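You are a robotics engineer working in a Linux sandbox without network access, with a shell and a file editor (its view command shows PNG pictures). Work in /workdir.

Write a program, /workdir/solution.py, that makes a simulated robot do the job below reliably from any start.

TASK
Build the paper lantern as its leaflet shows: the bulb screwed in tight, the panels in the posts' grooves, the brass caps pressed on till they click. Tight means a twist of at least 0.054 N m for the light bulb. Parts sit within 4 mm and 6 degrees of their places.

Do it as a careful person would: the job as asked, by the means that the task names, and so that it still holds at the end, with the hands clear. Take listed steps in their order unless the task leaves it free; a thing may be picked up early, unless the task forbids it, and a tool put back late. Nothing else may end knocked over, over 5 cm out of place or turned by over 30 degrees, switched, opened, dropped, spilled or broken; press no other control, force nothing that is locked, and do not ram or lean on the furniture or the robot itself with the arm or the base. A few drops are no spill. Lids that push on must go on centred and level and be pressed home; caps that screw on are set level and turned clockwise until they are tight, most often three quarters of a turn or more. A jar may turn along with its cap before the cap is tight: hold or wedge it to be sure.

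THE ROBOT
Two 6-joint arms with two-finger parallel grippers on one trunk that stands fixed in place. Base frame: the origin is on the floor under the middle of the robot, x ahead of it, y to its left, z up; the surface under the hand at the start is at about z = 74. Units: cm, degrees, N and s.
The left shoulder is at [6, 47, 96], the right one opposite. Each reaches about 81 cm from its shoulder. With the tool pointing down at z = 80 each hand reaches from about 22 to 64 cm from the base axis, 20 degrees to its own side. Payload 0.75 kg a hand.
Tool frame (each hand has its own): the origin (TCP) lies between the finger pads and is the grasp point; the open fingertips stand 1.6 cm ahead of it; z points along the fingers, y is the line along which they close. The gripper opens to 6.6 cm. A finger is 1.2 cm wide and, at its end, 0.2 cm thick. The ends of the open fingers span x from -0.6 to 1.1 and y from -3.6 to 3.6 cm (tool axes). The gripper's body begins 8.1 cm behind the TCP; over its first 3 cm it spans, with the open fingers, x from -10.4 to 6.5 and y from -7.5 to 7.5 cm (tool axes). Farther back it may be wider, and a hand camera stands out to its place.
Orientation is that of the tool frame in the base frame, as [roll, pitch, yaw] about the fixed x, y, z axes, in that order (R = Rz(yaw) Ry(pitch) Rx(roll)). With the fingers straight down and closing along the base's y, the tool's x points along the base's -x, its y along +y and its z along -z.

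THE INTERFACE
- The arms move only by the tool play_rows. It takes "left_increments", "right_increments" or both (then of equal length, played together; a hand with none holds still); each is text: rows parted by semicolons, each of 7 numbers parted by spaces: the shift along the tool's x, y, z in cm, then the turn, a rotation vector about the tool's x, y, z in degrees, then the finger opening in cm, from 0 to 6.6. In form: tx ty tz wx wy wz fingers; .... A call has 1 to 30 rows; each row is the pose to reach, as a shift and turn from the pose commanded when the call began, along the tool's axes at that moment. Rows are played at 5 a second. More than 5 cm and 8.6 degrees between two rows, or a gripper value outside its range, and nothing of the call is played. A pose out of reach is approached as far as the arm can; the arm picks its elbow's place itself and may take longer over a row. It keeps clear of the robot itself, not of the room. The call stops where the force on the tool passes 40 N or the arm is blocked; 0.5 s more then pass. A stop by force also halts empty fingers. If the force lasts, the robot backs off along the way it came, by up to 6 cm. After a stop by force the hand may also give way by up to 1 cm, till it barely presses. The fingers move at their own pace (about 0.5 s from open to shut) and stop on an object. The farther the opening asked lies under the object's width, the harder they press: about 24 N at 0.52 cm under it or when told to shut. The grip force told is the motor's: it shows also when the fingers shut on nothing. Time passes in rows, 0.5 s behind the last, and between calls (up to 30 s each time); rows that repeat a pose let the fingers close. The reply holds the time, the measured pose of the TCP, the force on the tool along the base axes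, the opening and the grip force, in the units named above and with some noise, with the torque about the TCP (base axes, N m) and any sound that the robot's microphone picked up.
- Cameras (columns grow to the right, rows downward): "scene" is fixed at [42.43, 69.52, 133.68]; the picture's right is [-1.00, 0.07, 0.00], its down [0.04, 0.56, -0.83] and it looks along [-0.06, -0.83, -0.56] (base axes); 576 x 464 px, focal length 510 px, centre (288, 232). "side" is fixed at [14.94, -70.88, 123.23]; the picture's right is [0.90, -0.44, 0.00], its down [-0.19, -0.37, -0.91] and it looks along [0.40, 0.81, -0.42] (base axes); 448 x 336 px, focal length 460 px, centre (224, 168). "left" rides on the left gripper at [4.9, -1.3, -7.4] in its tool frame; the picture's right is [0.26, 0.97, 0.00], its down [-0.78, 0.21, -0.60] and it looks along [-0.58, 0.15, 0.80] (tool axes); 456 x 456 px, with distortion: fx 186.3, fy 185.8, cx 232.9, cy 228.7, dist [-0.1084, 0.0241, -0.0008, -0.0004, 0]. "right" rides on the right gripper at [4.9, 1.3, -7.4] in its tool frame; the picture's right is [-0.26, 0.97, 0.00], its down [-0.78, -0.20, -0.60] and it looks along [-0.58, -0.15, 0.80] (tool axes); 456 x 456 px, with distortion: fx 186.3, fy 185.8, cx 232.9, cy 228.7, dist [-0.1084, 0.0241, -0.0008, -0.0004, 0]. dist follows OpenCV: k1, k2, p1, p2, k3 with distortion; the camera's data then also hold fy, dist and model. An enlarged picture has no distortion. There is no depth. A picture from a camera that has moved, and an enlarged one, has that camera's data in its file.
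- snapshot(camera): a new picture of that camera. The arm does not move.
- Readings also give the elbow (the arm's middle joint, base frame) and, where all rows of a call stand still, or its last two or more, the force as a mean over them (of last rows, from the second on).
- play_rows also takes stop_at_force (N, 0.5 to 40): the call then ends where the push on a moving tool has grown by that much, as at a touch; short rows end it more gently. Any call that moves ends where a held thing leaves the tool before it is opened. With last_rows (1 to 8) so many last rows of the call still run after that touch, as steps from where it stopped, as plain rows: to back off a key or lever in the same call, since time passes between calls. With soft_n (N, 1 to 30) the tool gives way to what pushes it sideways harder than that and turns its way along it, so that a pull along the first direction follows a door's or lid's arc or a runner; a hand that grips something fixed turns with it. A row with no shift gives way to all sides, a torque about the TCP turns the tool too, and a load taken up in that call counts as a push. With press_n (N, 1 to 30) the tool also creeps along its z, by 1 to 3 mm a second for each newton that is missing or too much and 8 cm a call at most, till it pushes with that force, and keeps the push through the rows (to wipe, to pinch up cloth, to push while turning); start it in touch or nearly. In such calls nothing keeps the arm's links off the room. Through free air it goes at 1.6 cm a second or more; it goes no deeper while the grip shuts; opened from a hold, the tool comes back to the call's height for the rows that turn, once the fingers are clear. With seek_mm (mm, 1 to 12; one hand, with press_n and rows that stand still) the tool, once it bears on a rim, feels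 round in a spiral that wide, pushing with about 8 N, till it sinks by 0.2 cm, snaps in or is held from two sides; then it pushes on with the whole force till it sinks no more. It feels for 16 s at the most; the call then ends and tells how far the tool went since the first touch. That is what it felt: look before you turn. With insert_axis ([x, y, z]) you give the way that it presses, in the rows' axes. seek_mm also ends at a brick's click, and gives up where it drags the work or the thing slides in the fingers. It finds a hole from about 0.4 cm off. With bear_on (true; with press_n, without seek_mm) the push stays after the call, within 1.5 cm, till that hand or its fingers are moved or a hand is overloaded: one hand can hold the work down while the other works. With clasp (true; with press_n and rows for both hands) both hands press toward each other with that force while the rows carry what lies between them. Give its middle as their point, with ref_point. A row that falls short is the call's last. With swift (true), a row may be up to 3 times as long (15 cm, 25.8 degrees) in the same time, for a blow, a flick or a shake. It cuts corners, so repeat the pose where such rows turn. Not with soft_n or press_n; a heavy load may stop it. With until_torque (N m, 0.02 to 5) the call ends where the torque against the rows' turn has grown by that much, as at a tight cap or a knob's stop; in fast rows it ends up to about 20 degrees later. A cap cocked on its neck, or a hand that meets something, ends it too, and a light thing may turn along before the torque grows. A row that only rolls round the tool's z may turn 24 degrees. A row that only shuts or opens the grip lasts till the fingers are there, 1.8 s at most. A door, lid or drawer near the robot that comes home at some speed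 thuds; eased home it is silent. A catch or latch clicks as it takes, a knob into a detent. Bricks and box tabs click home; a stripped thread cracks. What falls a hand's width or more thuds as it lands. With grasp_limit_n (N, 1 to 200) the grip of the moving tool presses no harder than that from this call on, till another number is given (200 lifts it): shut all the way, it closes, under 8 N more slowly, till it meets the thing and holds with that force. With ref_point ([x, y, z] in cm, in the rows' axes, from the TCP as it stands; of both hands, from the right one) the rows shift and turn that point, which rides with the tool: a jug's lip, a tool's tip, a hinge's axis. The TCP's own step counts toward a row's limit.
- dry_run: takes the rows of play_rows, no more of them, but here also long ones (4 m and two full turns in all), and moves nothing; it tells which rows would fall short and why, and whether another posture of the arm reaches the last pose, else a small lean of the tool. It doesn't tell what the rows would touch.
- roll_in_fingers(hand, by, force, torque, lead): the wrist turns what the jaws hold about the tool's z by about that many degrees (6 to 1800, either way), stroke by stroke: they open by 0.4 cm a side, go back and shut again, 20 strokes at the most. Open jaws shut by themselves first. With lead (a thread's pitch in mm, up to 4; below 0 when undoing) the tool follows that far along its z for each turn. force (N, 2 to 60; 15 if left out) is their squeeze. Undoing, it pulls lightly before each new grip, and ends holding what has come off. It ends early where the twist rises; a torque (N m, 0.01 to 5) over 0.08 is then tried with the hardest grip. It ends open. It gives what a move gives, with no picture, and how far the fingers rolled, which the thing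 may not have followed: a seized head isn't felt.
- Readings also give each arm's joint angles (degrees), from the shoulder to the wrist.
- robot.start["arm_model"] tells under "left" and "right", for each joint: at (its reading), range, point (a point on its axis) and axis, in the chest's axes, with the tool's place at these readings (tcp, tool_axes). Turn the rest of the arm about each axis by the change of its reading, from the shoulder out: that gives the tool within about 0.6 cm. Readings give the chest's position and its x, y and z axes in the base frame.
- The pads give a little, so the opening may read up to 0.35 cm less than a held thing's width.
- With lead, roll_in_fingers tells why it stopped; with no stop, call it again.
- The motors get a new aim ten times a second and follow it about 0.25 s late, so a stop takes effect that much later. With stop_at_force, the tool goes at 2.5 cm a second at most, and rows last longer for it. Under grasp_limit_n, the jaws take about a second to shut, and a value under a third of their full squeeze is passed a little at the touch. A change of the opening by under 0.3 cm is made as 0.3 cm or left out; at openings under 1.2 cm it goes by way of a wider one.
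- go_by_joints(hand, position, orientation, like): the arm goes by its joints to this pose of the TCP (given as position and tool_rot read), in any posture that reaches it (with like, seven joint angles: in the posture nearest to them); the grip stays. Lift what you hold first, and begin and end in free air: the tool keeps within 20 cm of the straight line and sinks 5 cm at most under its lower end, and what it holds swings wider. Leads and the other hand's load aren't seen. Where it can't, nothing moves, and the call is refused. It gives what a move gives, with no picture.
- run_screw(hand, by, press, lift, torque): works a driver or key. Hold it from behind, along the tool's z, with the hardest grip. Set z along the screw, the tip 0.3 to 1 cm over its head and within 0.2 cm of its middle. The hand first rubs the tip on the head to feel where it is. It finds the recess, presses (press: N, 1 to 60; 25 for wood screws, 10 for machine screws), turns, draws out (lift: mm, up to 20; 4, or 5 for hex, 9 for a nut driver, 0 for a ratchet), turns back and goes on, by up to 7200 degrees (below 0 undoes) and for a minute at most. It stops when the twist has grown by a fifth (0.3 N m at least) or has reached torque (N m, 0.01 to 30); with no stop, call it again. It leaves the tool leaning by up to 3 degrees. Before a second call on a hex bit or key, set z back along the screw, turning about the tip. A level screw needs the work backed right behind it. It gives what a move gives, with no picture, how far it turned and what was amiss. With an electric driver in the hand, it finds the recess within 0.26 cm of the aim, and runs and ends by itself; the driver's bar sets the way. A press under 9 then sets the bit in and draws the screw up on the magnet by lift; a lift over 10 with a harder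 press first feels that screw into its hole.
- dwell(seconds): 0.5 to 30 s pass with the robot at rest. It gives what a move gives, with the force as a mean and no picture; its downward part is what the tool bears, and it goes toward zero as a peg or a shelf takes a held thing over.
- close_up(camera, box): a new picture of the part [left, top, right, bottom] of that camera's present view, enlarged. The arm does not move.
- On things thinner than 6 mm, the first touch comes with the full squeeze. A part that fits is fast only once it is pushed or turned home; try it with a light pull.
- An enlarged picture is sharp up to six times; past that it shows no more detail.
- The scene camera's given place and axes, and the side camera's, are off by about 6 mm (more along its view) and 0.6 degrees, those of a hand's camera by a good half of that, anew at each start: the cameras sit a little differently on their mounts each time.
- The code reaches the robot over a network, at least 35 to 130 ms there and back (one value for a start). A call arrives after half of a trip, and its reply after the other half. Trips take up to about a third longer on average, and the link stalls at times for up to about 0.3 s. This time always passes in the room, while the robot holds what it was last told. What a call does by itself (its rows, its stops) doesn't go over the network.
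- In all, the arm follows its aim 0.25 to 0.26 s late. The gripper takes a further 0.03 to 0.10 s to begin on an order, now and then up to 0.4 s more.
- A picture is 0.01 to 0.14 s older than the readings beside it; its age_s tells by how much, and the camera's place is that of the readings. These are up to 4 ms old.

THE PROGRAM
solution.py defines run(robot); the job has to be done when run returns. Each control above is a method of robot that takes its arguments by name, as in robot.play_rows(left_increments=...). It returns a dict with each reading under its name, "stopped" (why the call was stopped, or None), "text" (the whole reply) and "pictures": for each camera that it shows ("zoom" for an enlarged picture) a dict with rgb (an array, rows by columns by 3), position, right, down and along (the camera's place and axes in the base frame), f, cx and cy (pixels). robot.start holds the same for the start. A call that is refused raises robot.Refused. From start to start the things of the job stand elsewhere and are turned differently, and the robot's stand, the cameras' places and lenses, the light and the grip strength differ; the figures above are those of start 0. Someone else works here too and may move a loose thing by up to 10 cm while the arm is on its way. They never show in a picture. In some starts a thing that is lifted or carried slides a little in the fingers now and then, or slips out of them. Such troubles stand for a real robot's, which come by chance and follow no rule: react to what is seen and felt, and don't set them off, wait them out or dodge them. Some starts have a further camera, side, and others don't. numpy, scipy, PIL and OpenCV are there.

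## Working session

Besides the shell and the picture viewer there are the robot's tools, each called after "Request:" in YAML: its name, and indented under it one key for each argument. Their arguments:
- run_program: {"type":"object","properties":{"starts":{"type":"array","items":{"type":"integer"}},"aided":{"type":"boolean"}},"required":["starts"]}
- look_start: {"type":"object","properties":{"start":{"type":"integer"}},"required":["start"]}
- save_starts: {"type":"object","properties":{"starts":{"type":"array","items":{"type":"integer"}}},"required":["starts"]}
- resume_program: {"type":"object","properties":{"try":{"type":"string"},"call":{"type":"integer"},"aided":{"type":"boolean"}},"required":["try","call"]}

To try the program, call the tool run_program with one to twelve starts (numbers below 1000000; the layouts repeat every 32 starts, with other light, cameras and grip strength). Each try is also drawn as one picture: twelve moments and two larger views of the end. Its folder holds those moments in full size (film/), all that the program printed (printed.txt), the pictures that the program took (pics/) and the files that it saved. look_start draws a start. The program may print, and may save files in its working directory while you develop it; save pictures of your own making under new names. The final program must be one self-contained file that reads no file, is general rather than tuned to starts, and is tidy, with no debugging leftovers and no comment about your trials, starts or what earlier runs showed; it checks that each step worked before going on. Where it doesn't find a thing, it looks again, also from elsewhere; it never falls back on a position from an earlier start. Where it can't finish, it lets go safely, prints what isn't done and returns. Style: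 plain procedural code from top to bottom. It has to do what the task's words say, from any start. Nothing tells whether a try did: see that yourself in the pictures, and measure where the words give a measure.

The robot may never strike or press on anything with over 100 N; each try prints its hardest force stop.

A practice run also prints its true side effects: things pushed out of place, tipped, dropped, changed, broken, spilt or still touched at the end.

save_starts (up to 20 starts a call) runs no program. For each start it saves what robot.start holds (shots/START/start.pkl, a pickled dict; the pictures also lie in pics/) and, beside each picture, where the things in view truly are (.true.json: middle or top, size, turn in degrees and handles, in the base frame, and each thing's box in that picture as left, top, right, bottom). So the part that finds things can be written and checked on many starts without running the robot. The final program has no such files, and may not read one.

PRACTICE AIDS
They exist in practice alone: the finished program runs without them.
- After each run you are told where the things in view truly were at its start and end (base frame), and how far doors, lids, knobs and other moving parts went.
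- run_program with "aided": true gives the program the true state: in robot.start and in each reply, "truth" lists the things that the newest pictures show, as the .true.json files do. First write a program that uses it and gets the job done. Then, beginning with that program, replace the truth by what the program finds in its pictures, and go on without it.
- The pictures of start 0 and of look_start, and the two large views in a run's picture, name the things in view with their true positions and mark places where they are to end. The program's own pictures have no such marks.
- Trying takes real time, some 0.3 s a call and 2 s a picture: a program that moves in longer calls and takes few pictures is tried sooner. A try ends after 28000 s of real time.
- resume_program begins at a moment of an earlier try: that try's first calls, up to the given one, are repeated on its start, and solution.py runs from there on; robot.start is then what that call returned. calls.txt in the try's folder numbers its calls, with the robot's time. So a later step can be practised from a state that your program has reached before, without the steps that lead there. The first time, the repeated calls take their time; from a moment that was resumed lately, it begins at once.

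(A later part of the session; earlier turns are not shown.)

```bash
cd /workdir && cat src/a_*.py src/b_*.py
```

```text
"""Builds the paper lantern: bulb, posts, panels, top frame, caps.

Lengths are in cm and angles in radians unless a name says otherwise. Poses are 4 x 4 matrices, or
stacks of them; a twist is a shift followed by a rotation vector. All that is known about the arms,
the cameras and the parts is kept in one dict, the cell.
"""
import itertools

import cv2
import numpy as np
from scipy.sparse.csgraph import dijkstra
from scipy.spatial import cKDTree
from scipy.spatial.transform import Rotation

DEG = np.pi / 180
TABLE = 74.0
HANDS = ("left", "right")
OTHER = {"left": "right", "right": "left"}
X, Y, Z = np.eye(3)


def insist(condition, trouble):
    """A step that cannot go on says why; it is then begun again from how things are."""
    if not condition:
        raise RuntimeError(trouble)


# ---------------------------------------------------------------- poses

def shift(x, y, z):
    pose = np.zeros(np.broadcast(x, y, z).shape + (4, 4)) + np.eye(4)
    pose[..., 0, 3], pose[..., 1, 3], pose[..., 2, 3] = x, y, z
    return pose


def turn_about(axis, angle):
    pose = np.zeros(np.shape(angle) + (4, 4)) + np.eye(4)
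    a, b = (axis + 1) % 3, (axis + 2) % 3
    pose[..., a, a] = pose[..., b, b] = np.cos(angle)
    pose[..., b, a], pose[..., a, b] = np.sin(angle), -np.sin(angle)
    return pose


def turn_x(angle):
    return turn_about(0, angle)


def turn_y(angle):
    return turn_about(1, angle)


def turn_z(angle):
    return turn_about(2, angle)


def inverse(pose):
    result = np.zeros_like(pose)
    result[..., :3, :3] = np.swapaxes(pose[..., :3, :3], -1, -2)
    result[..., :3, 3:] = -result[..., :3, :3] @ pose[..., :3, 3:]
    result[..., 3, 3] = 1
    return result


def apply(pose, points):
    """The points, given in the axes of a pose, in those of its parent; a stack of poses takes rows of points."""
    points = np.asarray(points, float)
    origin = pose[..., None, :3, 3] if pose.ndim > 2 and points.ndim > 1 else pose[..., :3, 3]
    return points @ np.swapaxes(pose[..., :3, :3], -1, -2) + origin


def from_twist(twist):
    pose = np.eye(4)
    pose[:3, :3] = cv2.Rodrigues(np.array(twist[3:], float))[0]
    pose[:3, 3] = twist[:3]
    return pose


def to_twist(pose):
    rot = pose[:3, :3]
    axis = np.array([rot[2, 1] - rot[1, 2], rot[0, 2] - rot[2, 0], rot[1, 0] - rot[0, 1]]) / 2
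    sine, cosine = np.linalg.norm(axis), (np.trace(rot) - 1) / 2
    if sine < 1e-3 and cosine < 0:
        return np.r_[pose[:3, 3], cv2.Rodrigues(rot)[0].ravel()]
    return np.r_[pose[:3, 3], axis * np.arctan2(sine, cosine) / max(sine, 1e-12)]


def adjoint(pose):
    """Carries a twist from the pose's own axes to its parent's."""
    x, y, z = pose[:3, 3]
    result = np.zeros((6, 6))
    result[:3, :3] = result[3:, 3:] = pose[:3, :3]
    result[:3, 3:] = np.array([[0, -z, y], [z, 0, -x], [-y, x, 0]]) @ pose[:3, :3]
    return result


def unit(vectors):
    return vectors / np.maximum(np.linalg.norm(vectors, axis=-1, keepdims=True), 1e-12)


def wrap(angle, period=2 * np.pi):
    return (angle + period / 2) % period - period / 2


def heading(vector):
    return np.arctan2(vector[..., 1], vector[..., 0])


def combinations(*values):
    """One flat array for each list of values; together they hold every combination."""
    return [grid.ravel() for grid in np.meshgrid(*values, indexing="ij")]


def flat_pose(x, y, yaw, z=TABLE):
    return shift(x, y, z) @ turn_z(yaw)


def tool_turn(azimuth, lean):
    """Fingers down, their tips leaning toward the azimuth. A lean over zero has the hand camera on the low side."""
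    return turn_z(azimuth) @ turn_y(np.pi - lean)


def between(start, end, parts):
    """Poses on the straight way from one pose to another."""
    twist = to_twist(inverse(start) @ end)
    return np.array([start @ from_twist(twist * part) for part in parts])


# ---------------------------------------------------------------- the arms' joints

SHOULDER = {"left": shift(6, 47, 96), "right": shift(6, -47, 96)}
JOINT_SIGN = {"left": np.array([-1, 1, 1, -1, 1, -1]), "right": np.ones(6)}
JOINT_RANGE = DEG * np.array([[-150, -80, 23, -150, 11, -172], [150, 70.5, 168, 150, 124, 172]])
ELBOW, FOREARM, HAND_LENGTH = np.array([5.955, 0, 30.0]), 30.0, 19.975


def link_poses(shoulder, q):
    """The frames of the six joints, then that of the tool."""
    waist = shoulder @ turn_z(q[..., 0])
    upper = waist @ turn_y(q[..., 1])
    elbow = upper @ shift(*ELBOW) @ turn_y(q[..., 2])
    fore = elbow @ shift(0, 0, FOREARM) @ turn_z(q[..., 3])
    wrist = fore @ turn_y(q[..., 4])
    roll = wrist @ turn_z(q[..., 5])
    return waist, upper, elbow, fore, wrist, roll, roll @ shift(0, 0, HAND_LENGTH)


def forward(shoulder, q):
    return link_poses(shoulder, q)[6]


def joint_twists(links):
    """Columns: the twist of each joint in the base frame."""
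    axes = np.array([link[:3, k] for link, k in zip(links, (2, 1, 1, 2, 1, 2))])
    points = np.array([link[:3, 3] for link in links[:6]])
    return np.c_[np.cross(points, axes), axes].T


def posture(shoulder, pose):
    """The joint angles for a tool pose, elbow up and wrist bent forward. Out of reach, the arm is straight."""
    pose = inverse(shoulder) @ pose
    wrist = pose[..., :3, 3] - HAND_LENGTH * pose[..., :3, 2]
    upper, crook = np.linalg.norm(ELBOW), np.arctan2(ELBOW[0], ELBOW[2])
    cosine = np.clip(((wrist ** 2).sum(-1) - upper ** 2 - FOREARM ** 2) / (2 * upper * FOREARM), -1, 1)
    bend = np.arccos(cosine)
    waist = heading(wrist)
    pitch = (np.arctan2(np.hypot(wrist[..., 0], wrist[..., 1]), wrist[..., 2])
             - np.arctan2(FOREARM * np.sin(bend), upper + FOREARM * cosine))
    rot = turn_y(-pitch - bend) @ turn_z(-waist) @ pose
    return np.stack([waist, pitch - crook, bend + crook, np.arctan2(rot[..., 1, 2], rot[..., 0, 2]),
                     np.arccos(np.clip(rot[..., 2, 2], -1, 1)), np.arctan2(rot[..., 2, 1], -rot[..., 2, 0])], -1)


def joint_room(q):
    """How far the joint that is nearest to the end of its range is from that end."""
    return np.minimum(q - JOINT_RANGE[0], JOINT_RANGE[1] - q).min(-1)


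# ---------------------------------------------------------------- the shapes of the parts
# A shape has lines (two ends and the normals of the two faces that meet there), perhaps the profile
# of a turned body, and boxes (low and high corner) that it fills. Each part stands on its z = 0.

CORNERS = np.array([(1, 1), (-1, 1), (-1, -1), (1, -1)])
PITCH = 5.44
BASE_TOP, HOLE_FLOOR, SOCKET_TOP = 2.8, 0.8, 4.78
POST_SHOULDER, POST_TIP = 15.48, 17.6
PANEL_HALF, PANEL_HEIGHT = 4.9, 13.4
PLATE, HANDLE_LOW, HANDLE_TOP = 1.0, 3.22, 4.63
POST_TOP = HOLE_FLOOR + POST_SHOULDER
SLOTS = {**{f"post {k + 1}": shift(0, y, 0) for k, y in enumerate((-7.8, -2.6, 2.6, 7.8))},
         **{f"panel {k + 1}": flat_pose(x, 4.5, np.pi / 2, 0.4) for k, x in enumerate((12, 16, 20, 24))}}


def outline(points, normal):
    points = np.array(points, float)
    return [(start, end, normal, normal) for start, end in zip(points, np.roll(points, -1, 0))]


def circle(x, y, z, radius, normal=Z):
    angles = np.arange(20) * np.pi / 10
    return outline([(x + 1.008 * radius * np.cos(a), y + 1.008 * radius * np.sin(a), z) for a in angles], normal)


def prism(points, low, high):
    """The edges of an upright prism whose cross-section runs anticlockwise."""
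    points = np.c_[points, np.zeros(len(points))]
    ends = np.roll(points, -1, 0)
    normals = unit(np.cross(ends - points, Z))
    lines = []
    for start, end, normal, before in zip(points, ends, normals, np.roll(normals, 1, 0)):
        lines.append((start + high * Z, end + high * Z, normal, Z))
        lines.append((start + low * Z, end + low * Z, normal, -Z))
        if np.cross(before, normal)[2] > 0:
            lines.append((start + low * Z, start + high * Z, before, normal))
    return lines


def block(x, y, low, high):
    return (-x, -y, low), (x, y, high)


def make_shape(lines, solid, profile=None, more_boxes=()):
    return {"lines": np.array(lines, float).reshape(-1, 4, 3), "solid": np.array(solid, float).reshape(-1, 2, 3),
            "profile": None if profile is None else np.array(profile, float),
            "boxes": np.array(list(solid) + list(more_boxes), float).reshape(-1, 2, 3)}


def base_shape():
    lines = prism(7.0 * CORNERS, 0.035, 2.71) + circle(0, 0, SOCKET_TOP, 0.935)
    for corner in CORNERS:
        lines += outline(np.c_[PITCH * corner + 0.84 * CORNERS, [BASE_TOP] * 4], Z)
    socket = [(1.59, BASE_TOP), (1.59, SOCKET_TOP - 0.05), (0.9, SOCKET_TOP - 0.05)]
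    return make_shape(lines, [block(7, 7, 0, BASE_TOP - 0.03)], socket, [block(1.5, 1.5, BASE_TOP, SOCKET_TOP)])


def post_shape(grooved=True):
    """The grooves face the post's own +x and +y."""
    half = [(0.8, -0.8)] + grooved * [(0.8, -0.303), (0.4, -0.303), (0.4, 0.303), (0.8, 0.303)]
    section = half + [(0.8, 0.8)] + [(y, x) for x, y in half[::-1]] + [(-0.8, -0.8)]
    pin = [(0.355, POST_SHOULDER), (0.355, 17.1), (0.164, POST_TIP), (0, POST_TIP)]
    return make_shape(prism(section, 0, POST_SHOULDER), [block(0.8, 0.8, 0, POST_SHOULDER)], pin,
                      [block(0.33, 0.33, POST_SHOULDER, POST_TIP)])


def panel_shape():
    """The panel's own x runs along its width."""
    lines = prism(CORNERS * (PANEL_HALF, 0.25), 0, PANEL_HEIGHT)
    window = np.array([(4.23 * a, 0, PANEL_HEIGHT / 2 + 6.02 * b) for a, b in CORNERS])
    for start, end in zip(window, np.roll(window, -1, 0)):
        inward = unit(np.cross(end - start, Y))
        lines.append((start, end, inward, inward))
    lines += outline(window + 0.25 * Y, Y) + outline(window - 0.25 * Y, -Y)
    return make_shape(lines, [], None, [block(PANEL_HALF, 0.25, 0, PANEL_HEIGHT)])


def frame_shape():
    """The handle runs along the frame's own x."""
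    lines = prism(6.7 * CORNERS, 0, PLATE) + prism(4.125 * CORNERS[::-1], 0, PLATE)
    lines += prism(CORNERS * (5.74, 0.61), HANDLE_LOW, HANDLE_TOP)
    boxes = [block(5.74, 0.61, HANDLE_LOW, HANDLE_TOP)]
    for a, b in CORNERS:
        lines += circle(PITCH * a, PITCH * b, PLATE, 0.425) + circle(PITCH * a, PITCH * b, 0, 0.425, -Z)
    for low, high in ((4.125, 6.7), (-6.7, -4.125)):
        boxes += [((low, -6.7, 0), (high, 6.7, PLATE)), ((-6.7, low, 0), (6.7, high, PLATE)),
                  ((0.9 * (low + high) / 2 - 0.6, -0.5, PLATE), (0.9 * (low + high) / 2 + 0.6, 0.5, HANDLE_LOW))]
    return make_shape(lines, boxes)


def racks_shape():
    """The racks of the posts and the panels. They are known by the outlines of what stands in them."""
    lines, solid = [], []
    for name, place in SLOTS.items():
        half, top = ((0.8, 0.8), POST_SHOULDER) if "post" in name else ((0.25, PANEL_HALF), PANEL_HEIGHT + 0.4)
        lines += prism(place[:2, 3] + CORNERS * half, 2.2, top)
        solid.append((np.r_[place[:2, 3] - half, 0], np.r_[place[:2, 3] + half, top]))
    wood = [block(2.05, 10.6, 0, 2.2), ((9.9, -1, 0), (26.1, 10, 0.4)), ((10.8, 0.5, 0.4), (25.2, 8.5, 2.5))]
    return dict(make_shape(lines, solid), boxes=np.array(wood))


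def cap_shape():
    profile = [(0, 0), (0.76, 0), (0.85, 0.09), (0.85, 1.19), (0.6, 1.39), (0.85, 1.85), (0.62, 2.34), (0.05, 2.71),
               (0, 2.71)]
    return make_shape(circle(0, 0, 0, 0.49, -Z), [], profile, [block(0.8, 0.8, 0, 2.6)])


def bulb_shape():
    profile = [(0, 0), (0.3, 0.07), (0.62, 0.3), (0.78, 0.55), (0.78, 1.76), (1.14, 1.76), (1.29, 2.3), (1.47, 3.63),
               (1.74, 4.87), (1.74, 5.84), (1.25, 6.9), (0.45, 7.33), (0, 7.38)]
    return make_shape([], [], profile, [block(0.75, 0.75, 0, 1.76), block(1.35, 1.35, 1.76, 3.6),
                                        block(1.65, 1.65, 3.6, 7.2)])


SHAPES = {"base": base_shape(), "post": post_shape(), "panel": panel_shape(), "frame": frame_shape(),
          "cap": cap_shape(), "bulb": bulb_shape(), "racks": racks_shape()}
PLAIN_POST = post_shape(False)
GROOVE_LINE = make_shape([((0.8, 0, 2.5), (0.8, 0, POST_SHOULDER - 0.3), X, X)], [])


def kind_of(name):
    return name.rstrip("0123456789 ")


def shape_of(name):
    return SHAPES[kind_of(name)]


# ---------------------------------------------------------------- the shape of an arm

FINGER_TIP = 1.55
HAND_BODY = np.array([((-2.5, -7.5, -11.2), (3.2, 7.5, -8.1)), ((-3, -3, -18), (3.5, 3, -11.2)),
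                      ((-10.8, -2.6, -15), (-2.5, 2.6, -9))])
CAMERA_STALK = np.array([((3.2, 0.1, -10), (6.3, 2.5, -6.3))])
ARM_LINKS = {1: [((-2.5, -3.5, 0), (2.5, 3.5, 30)), ((-2.5, -3.5, 27), (9, 3.5, 33))],
             2: [((-2.6, -3.3, 0), (2.6, 3.3, 30))], 4: [((-2.8, -3, -2.5), (2.8, 3, 4))]}


def mirrored(boxes):
    return np.sort(boxes * (1, -1, 1), axis=1)


def finger_bodies(tool, opening, slices=(0, 0.5, 1.2, 2.4, 4.2, 9.7)):
    """Both fingers as steps: they widen and thicken from the tip back."""
    finger = np.array([((-0.3 - 0.31 * taper, 0, FINGER_TIP - back),
                        (0.9 + 0.34 * taper, 0.2 + 0.33 * taper, FINGER_TIP - front))
                       for front, back, taper in zip(slices, slices[1:], np.minimum(slices[1:], 6.6))])
    return [(tool @ shift(0, opening / 2, 0), finger), (tool @ shift(0, -opening / 2, 0), mirrored(finger))]


def body_boxes(hand):
    return np.concatenate([HAND_BODY, CAMERA_STALK if hand == "right" else mirrored(CAMERA_STALK)])


def arm_bodies(hand, links, opening):
    """The arm as bodies: each a pose with the boxes that it carries."""
    return ([(links[k], np.array(boxes, float)) for k, boxes in ARM_LINKS.items()]
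            + [(links[6], body_boxes(hand))] + finger_bodies(links[6], opening))
```

```bash
cd /workdir && cat src/c_*.py src/d_*.py
```

```text
# ---------------------------------------------------------------- matching a shape to the edges in a picture

BINS = 8
GAMMA = 2.0


def to_pixels(view, points):
    """Pixels of points that are given in the camera's axes."""
    flat = points[..., :2] / np.maximum(points[..., 2:], 0.5)
    if view["dist"] is not None:
        squared = np.minimum((flat ** 2).sum(-1, keepdims=True), 5.0)
        flat = flat * (1 + view["dist"][0] * squared + view["dist"][1] * squared ** 2)
    return flat * view["focal"] + view["centre"]


def inside_picture(view, points, border=3):
    pixels = to_pixels(view, points)
    return (points[..., 2] > 1.5) & ((pixels > border) & (pixels < view["size"] - 1 - border)).all(-1)


def find_edges(view):
    """Adds the picture's edge points, and for each direction the distance to the nearest of them."""
    light = (view["rgb"].astype(np.float32) + 6) ** GAMMA
    grey = light.mean(2)
    layers = [cv2.GaussianBlur(grey, (0, 0), 0.8),
              cv2.GaussianBlur(light[..., 0] - light[..., 1], (0, 0), 1.3) * 1.3,
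              cv2.GaussianBlur(light[..., 1] - light[..., 2], (0, 0), 1.3) * 0.7]
    gx = np.array([cv2.Scharr(layer, -1, 1, 0) / 32 for layer in layers])
    gy = np.array([cv2.Scharr(layer, -1, 0, 1) / 32 for layer in layers])
    xx, yy, xy = (gx * gx).sum(0), (gy * gy).sum(0), (gx * gy).sum(0)
    strength = np.sqrt((xx + yy + np.hypot(xx - yy, 2 * xy)) / 2)
    angle = np.arctan2(2 * xy, xx - yy) / 2
    rows, columns = np.indices(grey.shape, np.float32)
    ahead, behind = (cv2.remap(strength, columns + s * np.cos(angle), rows + s * np.sin(angle), cv2.INTER_LINEAR,
                               borderMode=cv2.BORDER_REPLICATE) for s in (1, -1))
    contrast = strength / (2 * GAMMA * cv2.GaussianBlur(grey, (0, 0), 1.2) ** (1 - 0.5 / GAMMA))
    around = cv2.dilate(contrast, np.ones((7, 7), np.uint8))
    floor = max(0.07, 2.6 * np.percentile(contrast[::3, ::3], 35))
    ridge = (strength >= ahead) & (strength > behind) & (contrast > floor) & (contrast > 0.25 * around)
    _, labels, stats, _ = cv2.connectedComponentsWithStats(ridge.astype(np.uint8))
    ridge &= stats[labels, cv2.CC_STAT_AREA] >= 7
    offset = ((ahead - behind)[ridge] / (2 * (2 * strength - ahead - behind)[ridge] + 1e-6))
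    across = angle[ridge]
    view["edge points"] = np.c_[columns[ridge] + offset * np.cos(across), rows[ridge] + offset * np.sin(across)]
    view["edge tree"] = cKDTree(np.c_[view["edge points"], 2.5 * np.cos(2 * across), 2.5 * np.sin(2 * across)])
    view["edge angle"] = across
    view["distance"] = np.array([
        cv2.distanceTransform((~(ridge & (np.abs(wrap(angle - k * np.pi / BINS, np.pi)) < 19 * DEG))).astype(np.uint8),
                              cv2.DIST_L2, 3) for k in range(BINS)])


def turned_lines(profile, eye):
    """The outline of a body of revolution about z, as seen from the eye."""
    step = np.diff(profile, axis=0)
    normal = unit(np.c_[step[:, 1], -step[:, 0]])
    reach, bearing = np.hypot(eye[0], eye[1]) + 1e-9, heading(eye)
    level = normal[:, 0] * profile[:-1, 0] - normal[:, 1] * (eye[2] - profile[:-1, 1])
    cosine = level / np.where(np.abs(normal[:, 0]) < 1e-6, 1e-9, normal[:, 0] * reach)
    lines, seen = [], []
    for side in (1, -1):
        angle = bearing + side * np.arccos(np.clip(cosine, -1, 1))
        ends = [np.c_[p[:, 0] * np.cos(angle), p[:, 0] * np.sin(angle), p[:, 1]] for p in (profile[:-1], profile[1:])]
        lines.append(np.stack(ends, 1))
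        seen.append(np.abs(cosine) < 1)
    angles = np.arange(25) * np.pi / 12
    middle = angles[:-1] + np.pi / 24
    facing = normal[:, :1] * reach * np.cos(middle - bearing) > level[:, None]
    for k in range(1, len(profile) - 1):
        radius = profile[k, 0] * 1.005
        rim = np.c_[radius * np.cos(angles), radius * np.sin(angles), np.full(25, profile[k, 1])]
        lines.append(np.stack([rim[:-1], rim[1:]], 1))
        convex = normal[k - 1, 0] * normal[k, 1] > normal[k - 1, 1] * normal[k, 0]
        crease = normal[k - 1] @ normal[k] < 0.5
        seen.append(convex & ((facing[k - 1] != facing[k]) | (crease & facing[k])))
    return np.concatenate(lines), np.concatenate(seen)


def shape_lines(shape, eye):
    """All lines of a shape, and which of them face the eye."""
    lines = shape["lines"]
    sight = unit(eye - lines[:, 0])
    seen = np.maximum((sight * lines[:, 2]).sum(1), (sight * lines[:, 3]).sum(1)) > 0.04
    if shape["profile"] is None:
        return lines[:, :2], seen
    more, more_seen = turned_lines(shape["profile"], eye)
    return np.concatenate([lines[:, :2], more]), np.r_[seen, more_seen]


def blocked(points, eye, boxes):
    """Which points lie behind or in one of the boxes (low and high corners), seen from the eye."""
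    if len(boxes) == 0 or len(points) == 0:
        return np.zeros(len(points), bool)
    ray = eye - points
    ray = np.where(np.abs(ray) < 1e-9, 1e-9, ray)[:, None]
    low, high = (boxes[:, 0] - points[:, None]) / ray, (boxes[:, 1] - points[:, None]) / ray
    enter, leave = np.minimum(low, high).max(2), np.maximum(low, high).min(2)
    return ((enter < leave) & (leave > 0) & (enter < 1)).any(1)


def edge_samples(view, shape, pose, screens):
    """Points on the lines of a shape (its pose in the camera's axes) that should show in the picture.

    Screens are the things that may stand in front: each a pose in the shape's axes and its boxes.
    """
    eye = inverse(pose)[:3, 3]
    lines, seen = shape_lines(shape, eye)
    index = np.flatnonzero(seen)
    ends = to_pixels(view, apply(pose, lines[index]))
    length = np.linalg.norm(ends[:, 1] - ends[:, 0], axis=1)
    counts = np.clip(np.round(length / 4), length > 1.2, 400).astype(int)
    line = np.repeat(index, counts)
    part = (np.arange(len(line)) - np.repeat(np.cumsum(counts) - counts, counts) + 0.5) / np.repeat(counts, counts)
    points = lines[line, 0] + part[:, None] * (lines[line, 1] - lines[line, 0])
    keep = inside_picture(view, apply(pose, points))
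    points, line = points[keep], line[keep]
    keep = ~blocked(points, eye, shape["solid"] + np.array([[0.06], [-0.06]]))
    if shape["profile"] is not None:
        radius, height = shape["profile"].T
        probes = points[:, None] + unit(eye - points)[:, None] * np.geomspace(0.15, 12, 24)[:, None]
        limit = np.interp(probes[..., 2], height, radius, left=0, right=0)
        keep &= ~(np.hypot(probes[..., 0], probes[..., 1]) < limit - 0.05).any(1)
    for screen, boxes in screens:
        back = inverse(screen)
        keep &= ~blocked(apply(back, points), apply(back, eye), boxes)
    points, line = points[keep], line[keep]
    return points, unit(lines[line, 1] - lines[line, 0]), line


def sample_motion(view, pose, points, tangents):
    """The samples' pixels, the direction across their lines, and how the pixels move with a twist of the shape."""
    seen = apply(pose, points)
    pixels = to_pixels(view, seen)
    slope = np.stack([to_pixels(view, seen + 1e-3 * pose[:3, k]) - pixels for k in range(3)], 2) * 1e3
    along = unit((slope @ tangents[:, :, None])[..., 0])
    motion = np.concatenate([slope, np.cross(points[:, None], slope)], 2)
    return pixels, np.c_[-along[:, 1], along[:, 0]], motion


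def edge_gaps(view, pixels, normals, places):
    """For each row of places (the samples' pixels under one guess), the distances to edges that run the same way."""
    bins = np.round(np.arctan2(normals[:, 1], normals[:, 0]) * BINS / np.pi).astype(int) % BINS
    width, height = view["size"]
    columns, rows = (places[..., 0] + 0.5).astype(np.int32), (places[..., 1] + 0.5).astype(np.int32)
    outside = (columns < 0) | (columns >= width) | (rows < 0) | (rows >= height)
    index = (bins * height + np.clip(rows, 0, height - 1)) * width + np.clip(columns, 0, width - 1)
    return np.where(outside, 50, view["distance"].ravel()[index])


def search_twists(view, pixels, normals, motion, spread, count=4):
    """The few twists, within the spread (a covariance), that lay the samples best on the edges."""
    rng = np.random.default_rng(0)
    pick = np.linspace(0, len(pixels) - 1, min(len(pixels), 140)).astype(int)
    pixels, normals, motion = pixels[pick], normals[pick], motion[pick]
    root = np.linalg.cholesky(spread)
    _, sizes, modes = np.linalg.svd((normals[:, None] @ motion)[:, 0] @ root, full_matrices=False)
    sizes = sizes / np.sqrt(len(pick)) + 1e-6
    basis = root @ modes.T
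    moves = (motion @ basis).reshape(-1, 6).T.astype(np.float32)
    scale = 1.5
    while np.prod(np.maximum(1, 3.5 * sizes / scale)) > 3000:
        scale *= 1.15
    guesses = rng.normal(size=(3000, 6)) * np.where(sizes > 0.4 * scale, 1.3, 0.3)
    guesses[0] = 0
    while True:
        places = pixels + (guesses.astype(np.float32) @ moves).reshape(len(guesses), -1, 2)
        gaps = np.minimum(edge_gaps(view, pixels, normals, places) / (1.5 * scale), 1)
        order = np.argsort(gaps.mean(1) + 0.005 * (guesses ** 2).sum(1))[:600]
        best = []
        while len(order) and len(best) < (count if scale < 1.6 else 30):
            best.append(guesses[order[0]])
            order = order[np.linalg.norm((guesses[order] - best[-1]) * sizes, axis=1) > max(scale, 2.0)]
        if scale < 1.6:
            return [basis @ guess for guess in best]
        noise = rng.normal(size=(len(best), 1500 // len(best), 6)) * np.minimum(0.6, 0.45 * scale / sizes)
        noise[:, 0] = 0
        guesses = (np.array(best)[:, None] + noise).reshape(-1, 6)
        scale = max(1.5, scale * 0.62)


def pixels_per_cm(view, pose, points):
    return view["focal"][0] / np.median(apply(pose, points)[:, 2])


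def sample_variance(view, pose, samples):
    """The samples of one line share most of their error, so many of them tell little more than a few."""
    points, _, line = samples
    bias = 0.25 ** 2 + (0.012 * pixels_per_cm(view, pose, points)) ** 2
    return 0.5 ** 2 + bias * np.maximum(np.bincount(line)[line], 6) / 2


def settle_on_edges(view, pose, twist, samples, spread):
    """Refines a twist of the pose. Gives it with the edges' information about it and each sample's misfit."""
    points, tangents, _ = samples
    weight_of_prior, variance = np.linalg.inv(spread), sample_variance(view, pose, samples)
    for gate in np.array([4.0, 3.0, 2.2, 1.8, 1.6, 1.6]) * max(1, pixels_per_cm(view, pose, points) / 50):
        pixels, normals, motion = sample_motion(view, pose @ from_twist(twist), points, tangents)
        across = np.arctan2(normals[:, 1], normals[:, 0])
        match = view["edge tree"].query(np.c_[pixels, 2.5 * np.cos(2 * across), 2.5 * np.sin(2 * across)])[1]
        gap = view["edge points"][match] - pixels
        misfit = (gap * normals).sum(1)
        alike = (np.abs(wrap(view["edge angle"][match] - across, np.pi)) < 28 * DEG) & (np.hypot(*gap.T) < gate + 1)
        agree = alike * np.maximum(1 - (misfit / gate) ** 2, 0) ** 2
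        rows = (normals[:, None] @ motion)[:, 0]
        weights = agree / variance
        information = rows.T @ (rows * weights[:, None])
        twist = twist + np.linalg.solve(information + weight_of_prior,
                                        rows.T @ (weights * misfit) - weight_of_prior @ twist)
    return twist, information, agree, match


def match_shape(view, shape, pose, spread, screens=()):
    """Finds a shape near its expected pose in the camera's axes. Gives None where too little of it is in view."""
    if "distance" not in view:
        find_edges(view)
    samples = edge_samples(view, shape, pose, screens)
    if len(samples[0]) < 16 or len(view["edge points"]) < 16:
        return None
    fits = []
    for twist in search_twists(view, *sample_motion(view, pose, *samples[:2]), spread):
        twist, _, agree, _ = settle_on_edges(view, pose, twist, samples, spread)
        fits.append((agree.mean() - 0.005 * twist @ np.linalg.solve(spread, twist), twist))
    twist = max(fits, key=lambda fit: fit[0])[1]
    back = inverse(from_twist(twist))
    samples = edge_samples(view, shape, pose @ from_twist(twist), [(back @ s, boxes) for s, boxes in screens])
    if len(samples[0]) < 16:
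        return None
    twist, information, agree, match = settle_on_edges(view, pose, twist, samples, spread)
    return {"twist": twist, "information": information, "quality": agree.mean(), "count": len(agree),
            "surprise": twist @ np.linalg.solve(spread, twist), "samples": samples, "agree": agree, "match": match}


# ---------------------------------------------------------------- where things are: one Kalman filter for all
# Each frame (a shoulder, a camera, a part) has a pose on its parent and six places in the covariance.
# A hand's frame follows from its joints: their readings, a fixed offset and a small passing slack.

SLACK = 0.1 * DEG
JOINT_OFFSETS = DEG * np.array([1.2, 1.0, 0.8, 3.5, 1.5, 1.5])
PICTURE_DOUBT = np.diag([0.008 ** 2] * 3 + [(0.04 * DEG) ** 2] * 3)


def doubt(shifts, turns_deg, axes=np.eye(4)):
    """A covariance of a twist, from standard deviations along and about the given axes."""
    sizes = np.r_[np.ones(3) * shifts, np.ones(3) * turns_deg * DEG]
    return adjoint(axes) @ np.diag(sizes ** 2) @ adjoint(axes).T


def slot(cell, name):
    first = 6 * cell["slots"].setdefault(name, len(cell["slots"]))
    return slice(first, first + 6)


def set_doubt(cell, name, covariance):
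    place = slot(cell, name)
    cell["doubt"][place, :] = cell["doubt"][:, place] = 0
    cell["doubt"][place, place] = covariance


def loosen(cell, name, covariance):
    cell["doubt"][slot(cell, name), slot(cell, name)] += covariance


def set_frame(cell, name, pose, covariance, parent=None):
    cell["poses"][name], cell["parents"][name] = pose, parent
    cell["lost"].pop(name, None)
    set_doubt(cell, name, covariance)


def turn_frame(cell, name, angle):
    """Gives a frame new axes, turned about its z."""
    place, carry = slot(cell, name), adjoint(turn_z(-angle))
    cell["poses"][name] = cell["poses"][name] @ turn_z(angle)
    cell["doubt"][place, :] = carry @ cell["doubt"][place, :]
    cell["doubt"][:, place] = cell["doubt"][:, place] @ carry.T


def lose(cell, name):
    """Notes that a part has to be sought. One that has left a hand is put out of the way, under that spot."""
    if cell["parents"][name] in HANDS:
        set_frame(cell, name, shift(*pose_of(cell, name)[:2, 3], 0), doubt(1, 1))
    cell["lost"][name] = np.r_[pose_of(cell, name)[:2, 3], TABLE]


def copy_of(cell):
    """A cell that can be changed without changing this one."""
    return dict(cell, doubt=cell["doubt"].copy(), arms={hand: dict(cell["arms"][hand]) for hand in HANDS},
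                **{key: dict(cell[key]) for key in ("poses", "parents", "slots", "angles", "lost", "unread")})


def parts(cell, *kinds):
    return [name for name in cell["poses"] if kind_of(name) in (kinds or SHAPES)]


def joints(cell, hand):
    return cell["arms"][hand]["read"] + cell["angles"][hand + " offsets"] + cell["angles"][hand + " slack"]


def shoulder(cell, hand):
    return cell["poses"][hand + " shoulder"]


def pose_of(cell, name):
    if name is None:
        return np.eye(4)
    if name in HANDS:
        return forward(shoulder(cell, name), joints(cell, name))
    return pose_of(cell, cell["parents"][name]) @ cell["poses"][name]


def sensitivity(cell, name):
    """How the frame moves, as a twist in the base frame, with each entry of the filter."""
    if name is None:
        return np.zeros((6, len(cell["doubt"])))
    if name in HANDS:
        result = sensitivity(cell, name + " shoulder")
        twists = joint_twists(link_poses(shoulder(cell, name), joints(cell, name)))
        result[:, slot(cell, name + " offsets")] = result[:, slot(cell, name + " slack")] = twists
        return result
    result = sensitivity(cell, cell["parents"][name])
    result[:, slot(cell, name)] += adjoint(pose_of(cell, name))
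    return result


def relation(cell, seen_from, name):
    """The pose of one frame in the axes of another, and its sensitivity as a twist in its own axes."""
    pose = pose_of(cell, name)
    rows = adjoint(inverse(pose)) @ (sensitivity(cell, name) - sensitivity(cell, seen_from))
    return inverse(pose_of(cell, seen_from)) @ pose, rows


def point_doubt(cell, seen_from, name, points):
    """The largest standard deviation of any of the points on one frame against another frame."""
    rows = relation(cell, seen_from, name)[1]
    spread = rows @ cell["doubt"] @ rows.T
    levers = [adjoint(shift(*-np.array(point, float)))[:3] for point in points]
    return np.sqrt(max(np.linalg.eigvalsh(lever @ spread @ lever.T)[-1] for lever in levers))


def absorb(cell, rows, spread, information, twist=np.zeros(6)):
    """Takes in what was learned about a relation: its likeliest twist, and the information gained on it."""
    gain = cell["doubt"] @ rows.T @ np.linalg.inv(spread)
    cell["doubt"] -= gain @ (spread - np.linalg.inv(np.linalg.inv(spread) + information)) @ gain.T
    step = gain @ twist
    cell["doubt"] = (cell["doubt"] + cell["doubt"].T) / 2 + np.diag((0.04 * step) ** 2)
    if twist.any():
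        for name in cell["poses"]:
            cell["poses"][name] = cell["poses"][name] @ from_twist(step[slot(cell, name)])
        for name in cell["angles"]:
            cell["angles"][name] = cell["angles"][name] + step[slot(cell, name)]


def set_reading(cell, hand, read):
    """New joint readings. The farther a joint has turned, the less is known of its slack."""
    arm, place = cell["arms"][hand], slot(cell, hand + " slack")
    kept = np.exp(-np.abs(read - arm["read"]) / (15 * DEG))
    arm["read"] = read
    cell["angles"][hand + " slack"] = cell["angles"][hand + " slack"] * kept
    cell["doubt"][place, :] *= kept[:, None]
    cell["doubt"][:, place] *= kept
    loosen(cell, hand + " slack", np.diag((1 - kept ** 2) * SLACK ** 2))


def read_pose(reply, hand):
    roll, pitch, yaw = np.array(reply[hand + "_tool_rot"]) * DEG
    return shift(*reply[hand + "_position"]) @ turn_z(yaw) @ turn_y(pitch) @ turn_x(roll)


def note(cell, reply):
    """Takes the readings from a reply of the robot."""
    for hand in HANDS:
        set_reading(cell, hand, posture(SHOULDER[hand], read_pose(reply, hand)))
        cell["arms"][hand].update(width=reply[hand + "_width"], force=np.array(reply[hand + "_force"]))
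    cell["snaps"] += any(word in line for line in reply["text"].splitlines() if line.startswith("heard")
                         for word in ("snap", "click"))
    return reply


def given_pose(picture):
    pose = shift(*picture["position"])
    left, _, right = np.linalg.svd(np.c_[picture["right"], picture["down"], picture["along"]])
    pose[:3, :3] = left @ right
    return pose


def make_view(camera, picture):
    return {"camera": camera, "rgb": picture["rgb"], "dist": picture.get("dist"),
            "focal": np.array([picture["f"], picture.get("fy", picture["f"])]),
            "centre": np.array([picture["cx"], picture["cy"]]) - 0.5, "size": np.array(picture["rgb"].shape[1::-1])}


def start_cell(robot):
    cell = {"robot": robot, "doubt": np.zeros((216, 216)), "slots": {}, "poses": {}, "parents": {}, "angles": {},
            "arms": {}, "lenses": {}, "scenery": [], "ceiling": [], "reserved": [], "lost": {},
            "unread": {}, "tried": [], "taken from": {}, "fitted": {}, "snaps": 0, "random": np.random.default_rng(1)}
    for hand in HANDS:
        read = posture(SHOULDER[hand], read_pose(robot.start, hand))
        cell["arms"][hand] = {"read": read, "aim": read, "opening": 6.6, "holds": None, "lift": 0}
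        set_frame(cell, hand + " shoulder", SHOULDER[hand], doubt(0.45, 0.6))
        for name, sizes in ((" offsets", JOINT_OFFSETS), (" slack", np.full(6, SLACK))):
            cell["angles"][hand + name] = np.zeros(6)
            set_doubt(cell, hand + name, np.diag(sizes ** 2))
    for name, picture in robot.start["pictures"].items():
        camera = name + " camera"
        cell["lenses"][camera] = make_view(camera, picture)
        if name in HANDS:
            mount = inverse(read_pose(robot.start, name)) @ given_pose(picture)
            set_frame(cell, camera, mount, doubt((0.35, 0.35, 0.6), 0.35), name)
        else:
            set_frame(cell, camera, given_pose(picture), doubt((0.6, 0.6, 1.3), 0.6))
    note(cell, robot.start)
    return cell
```

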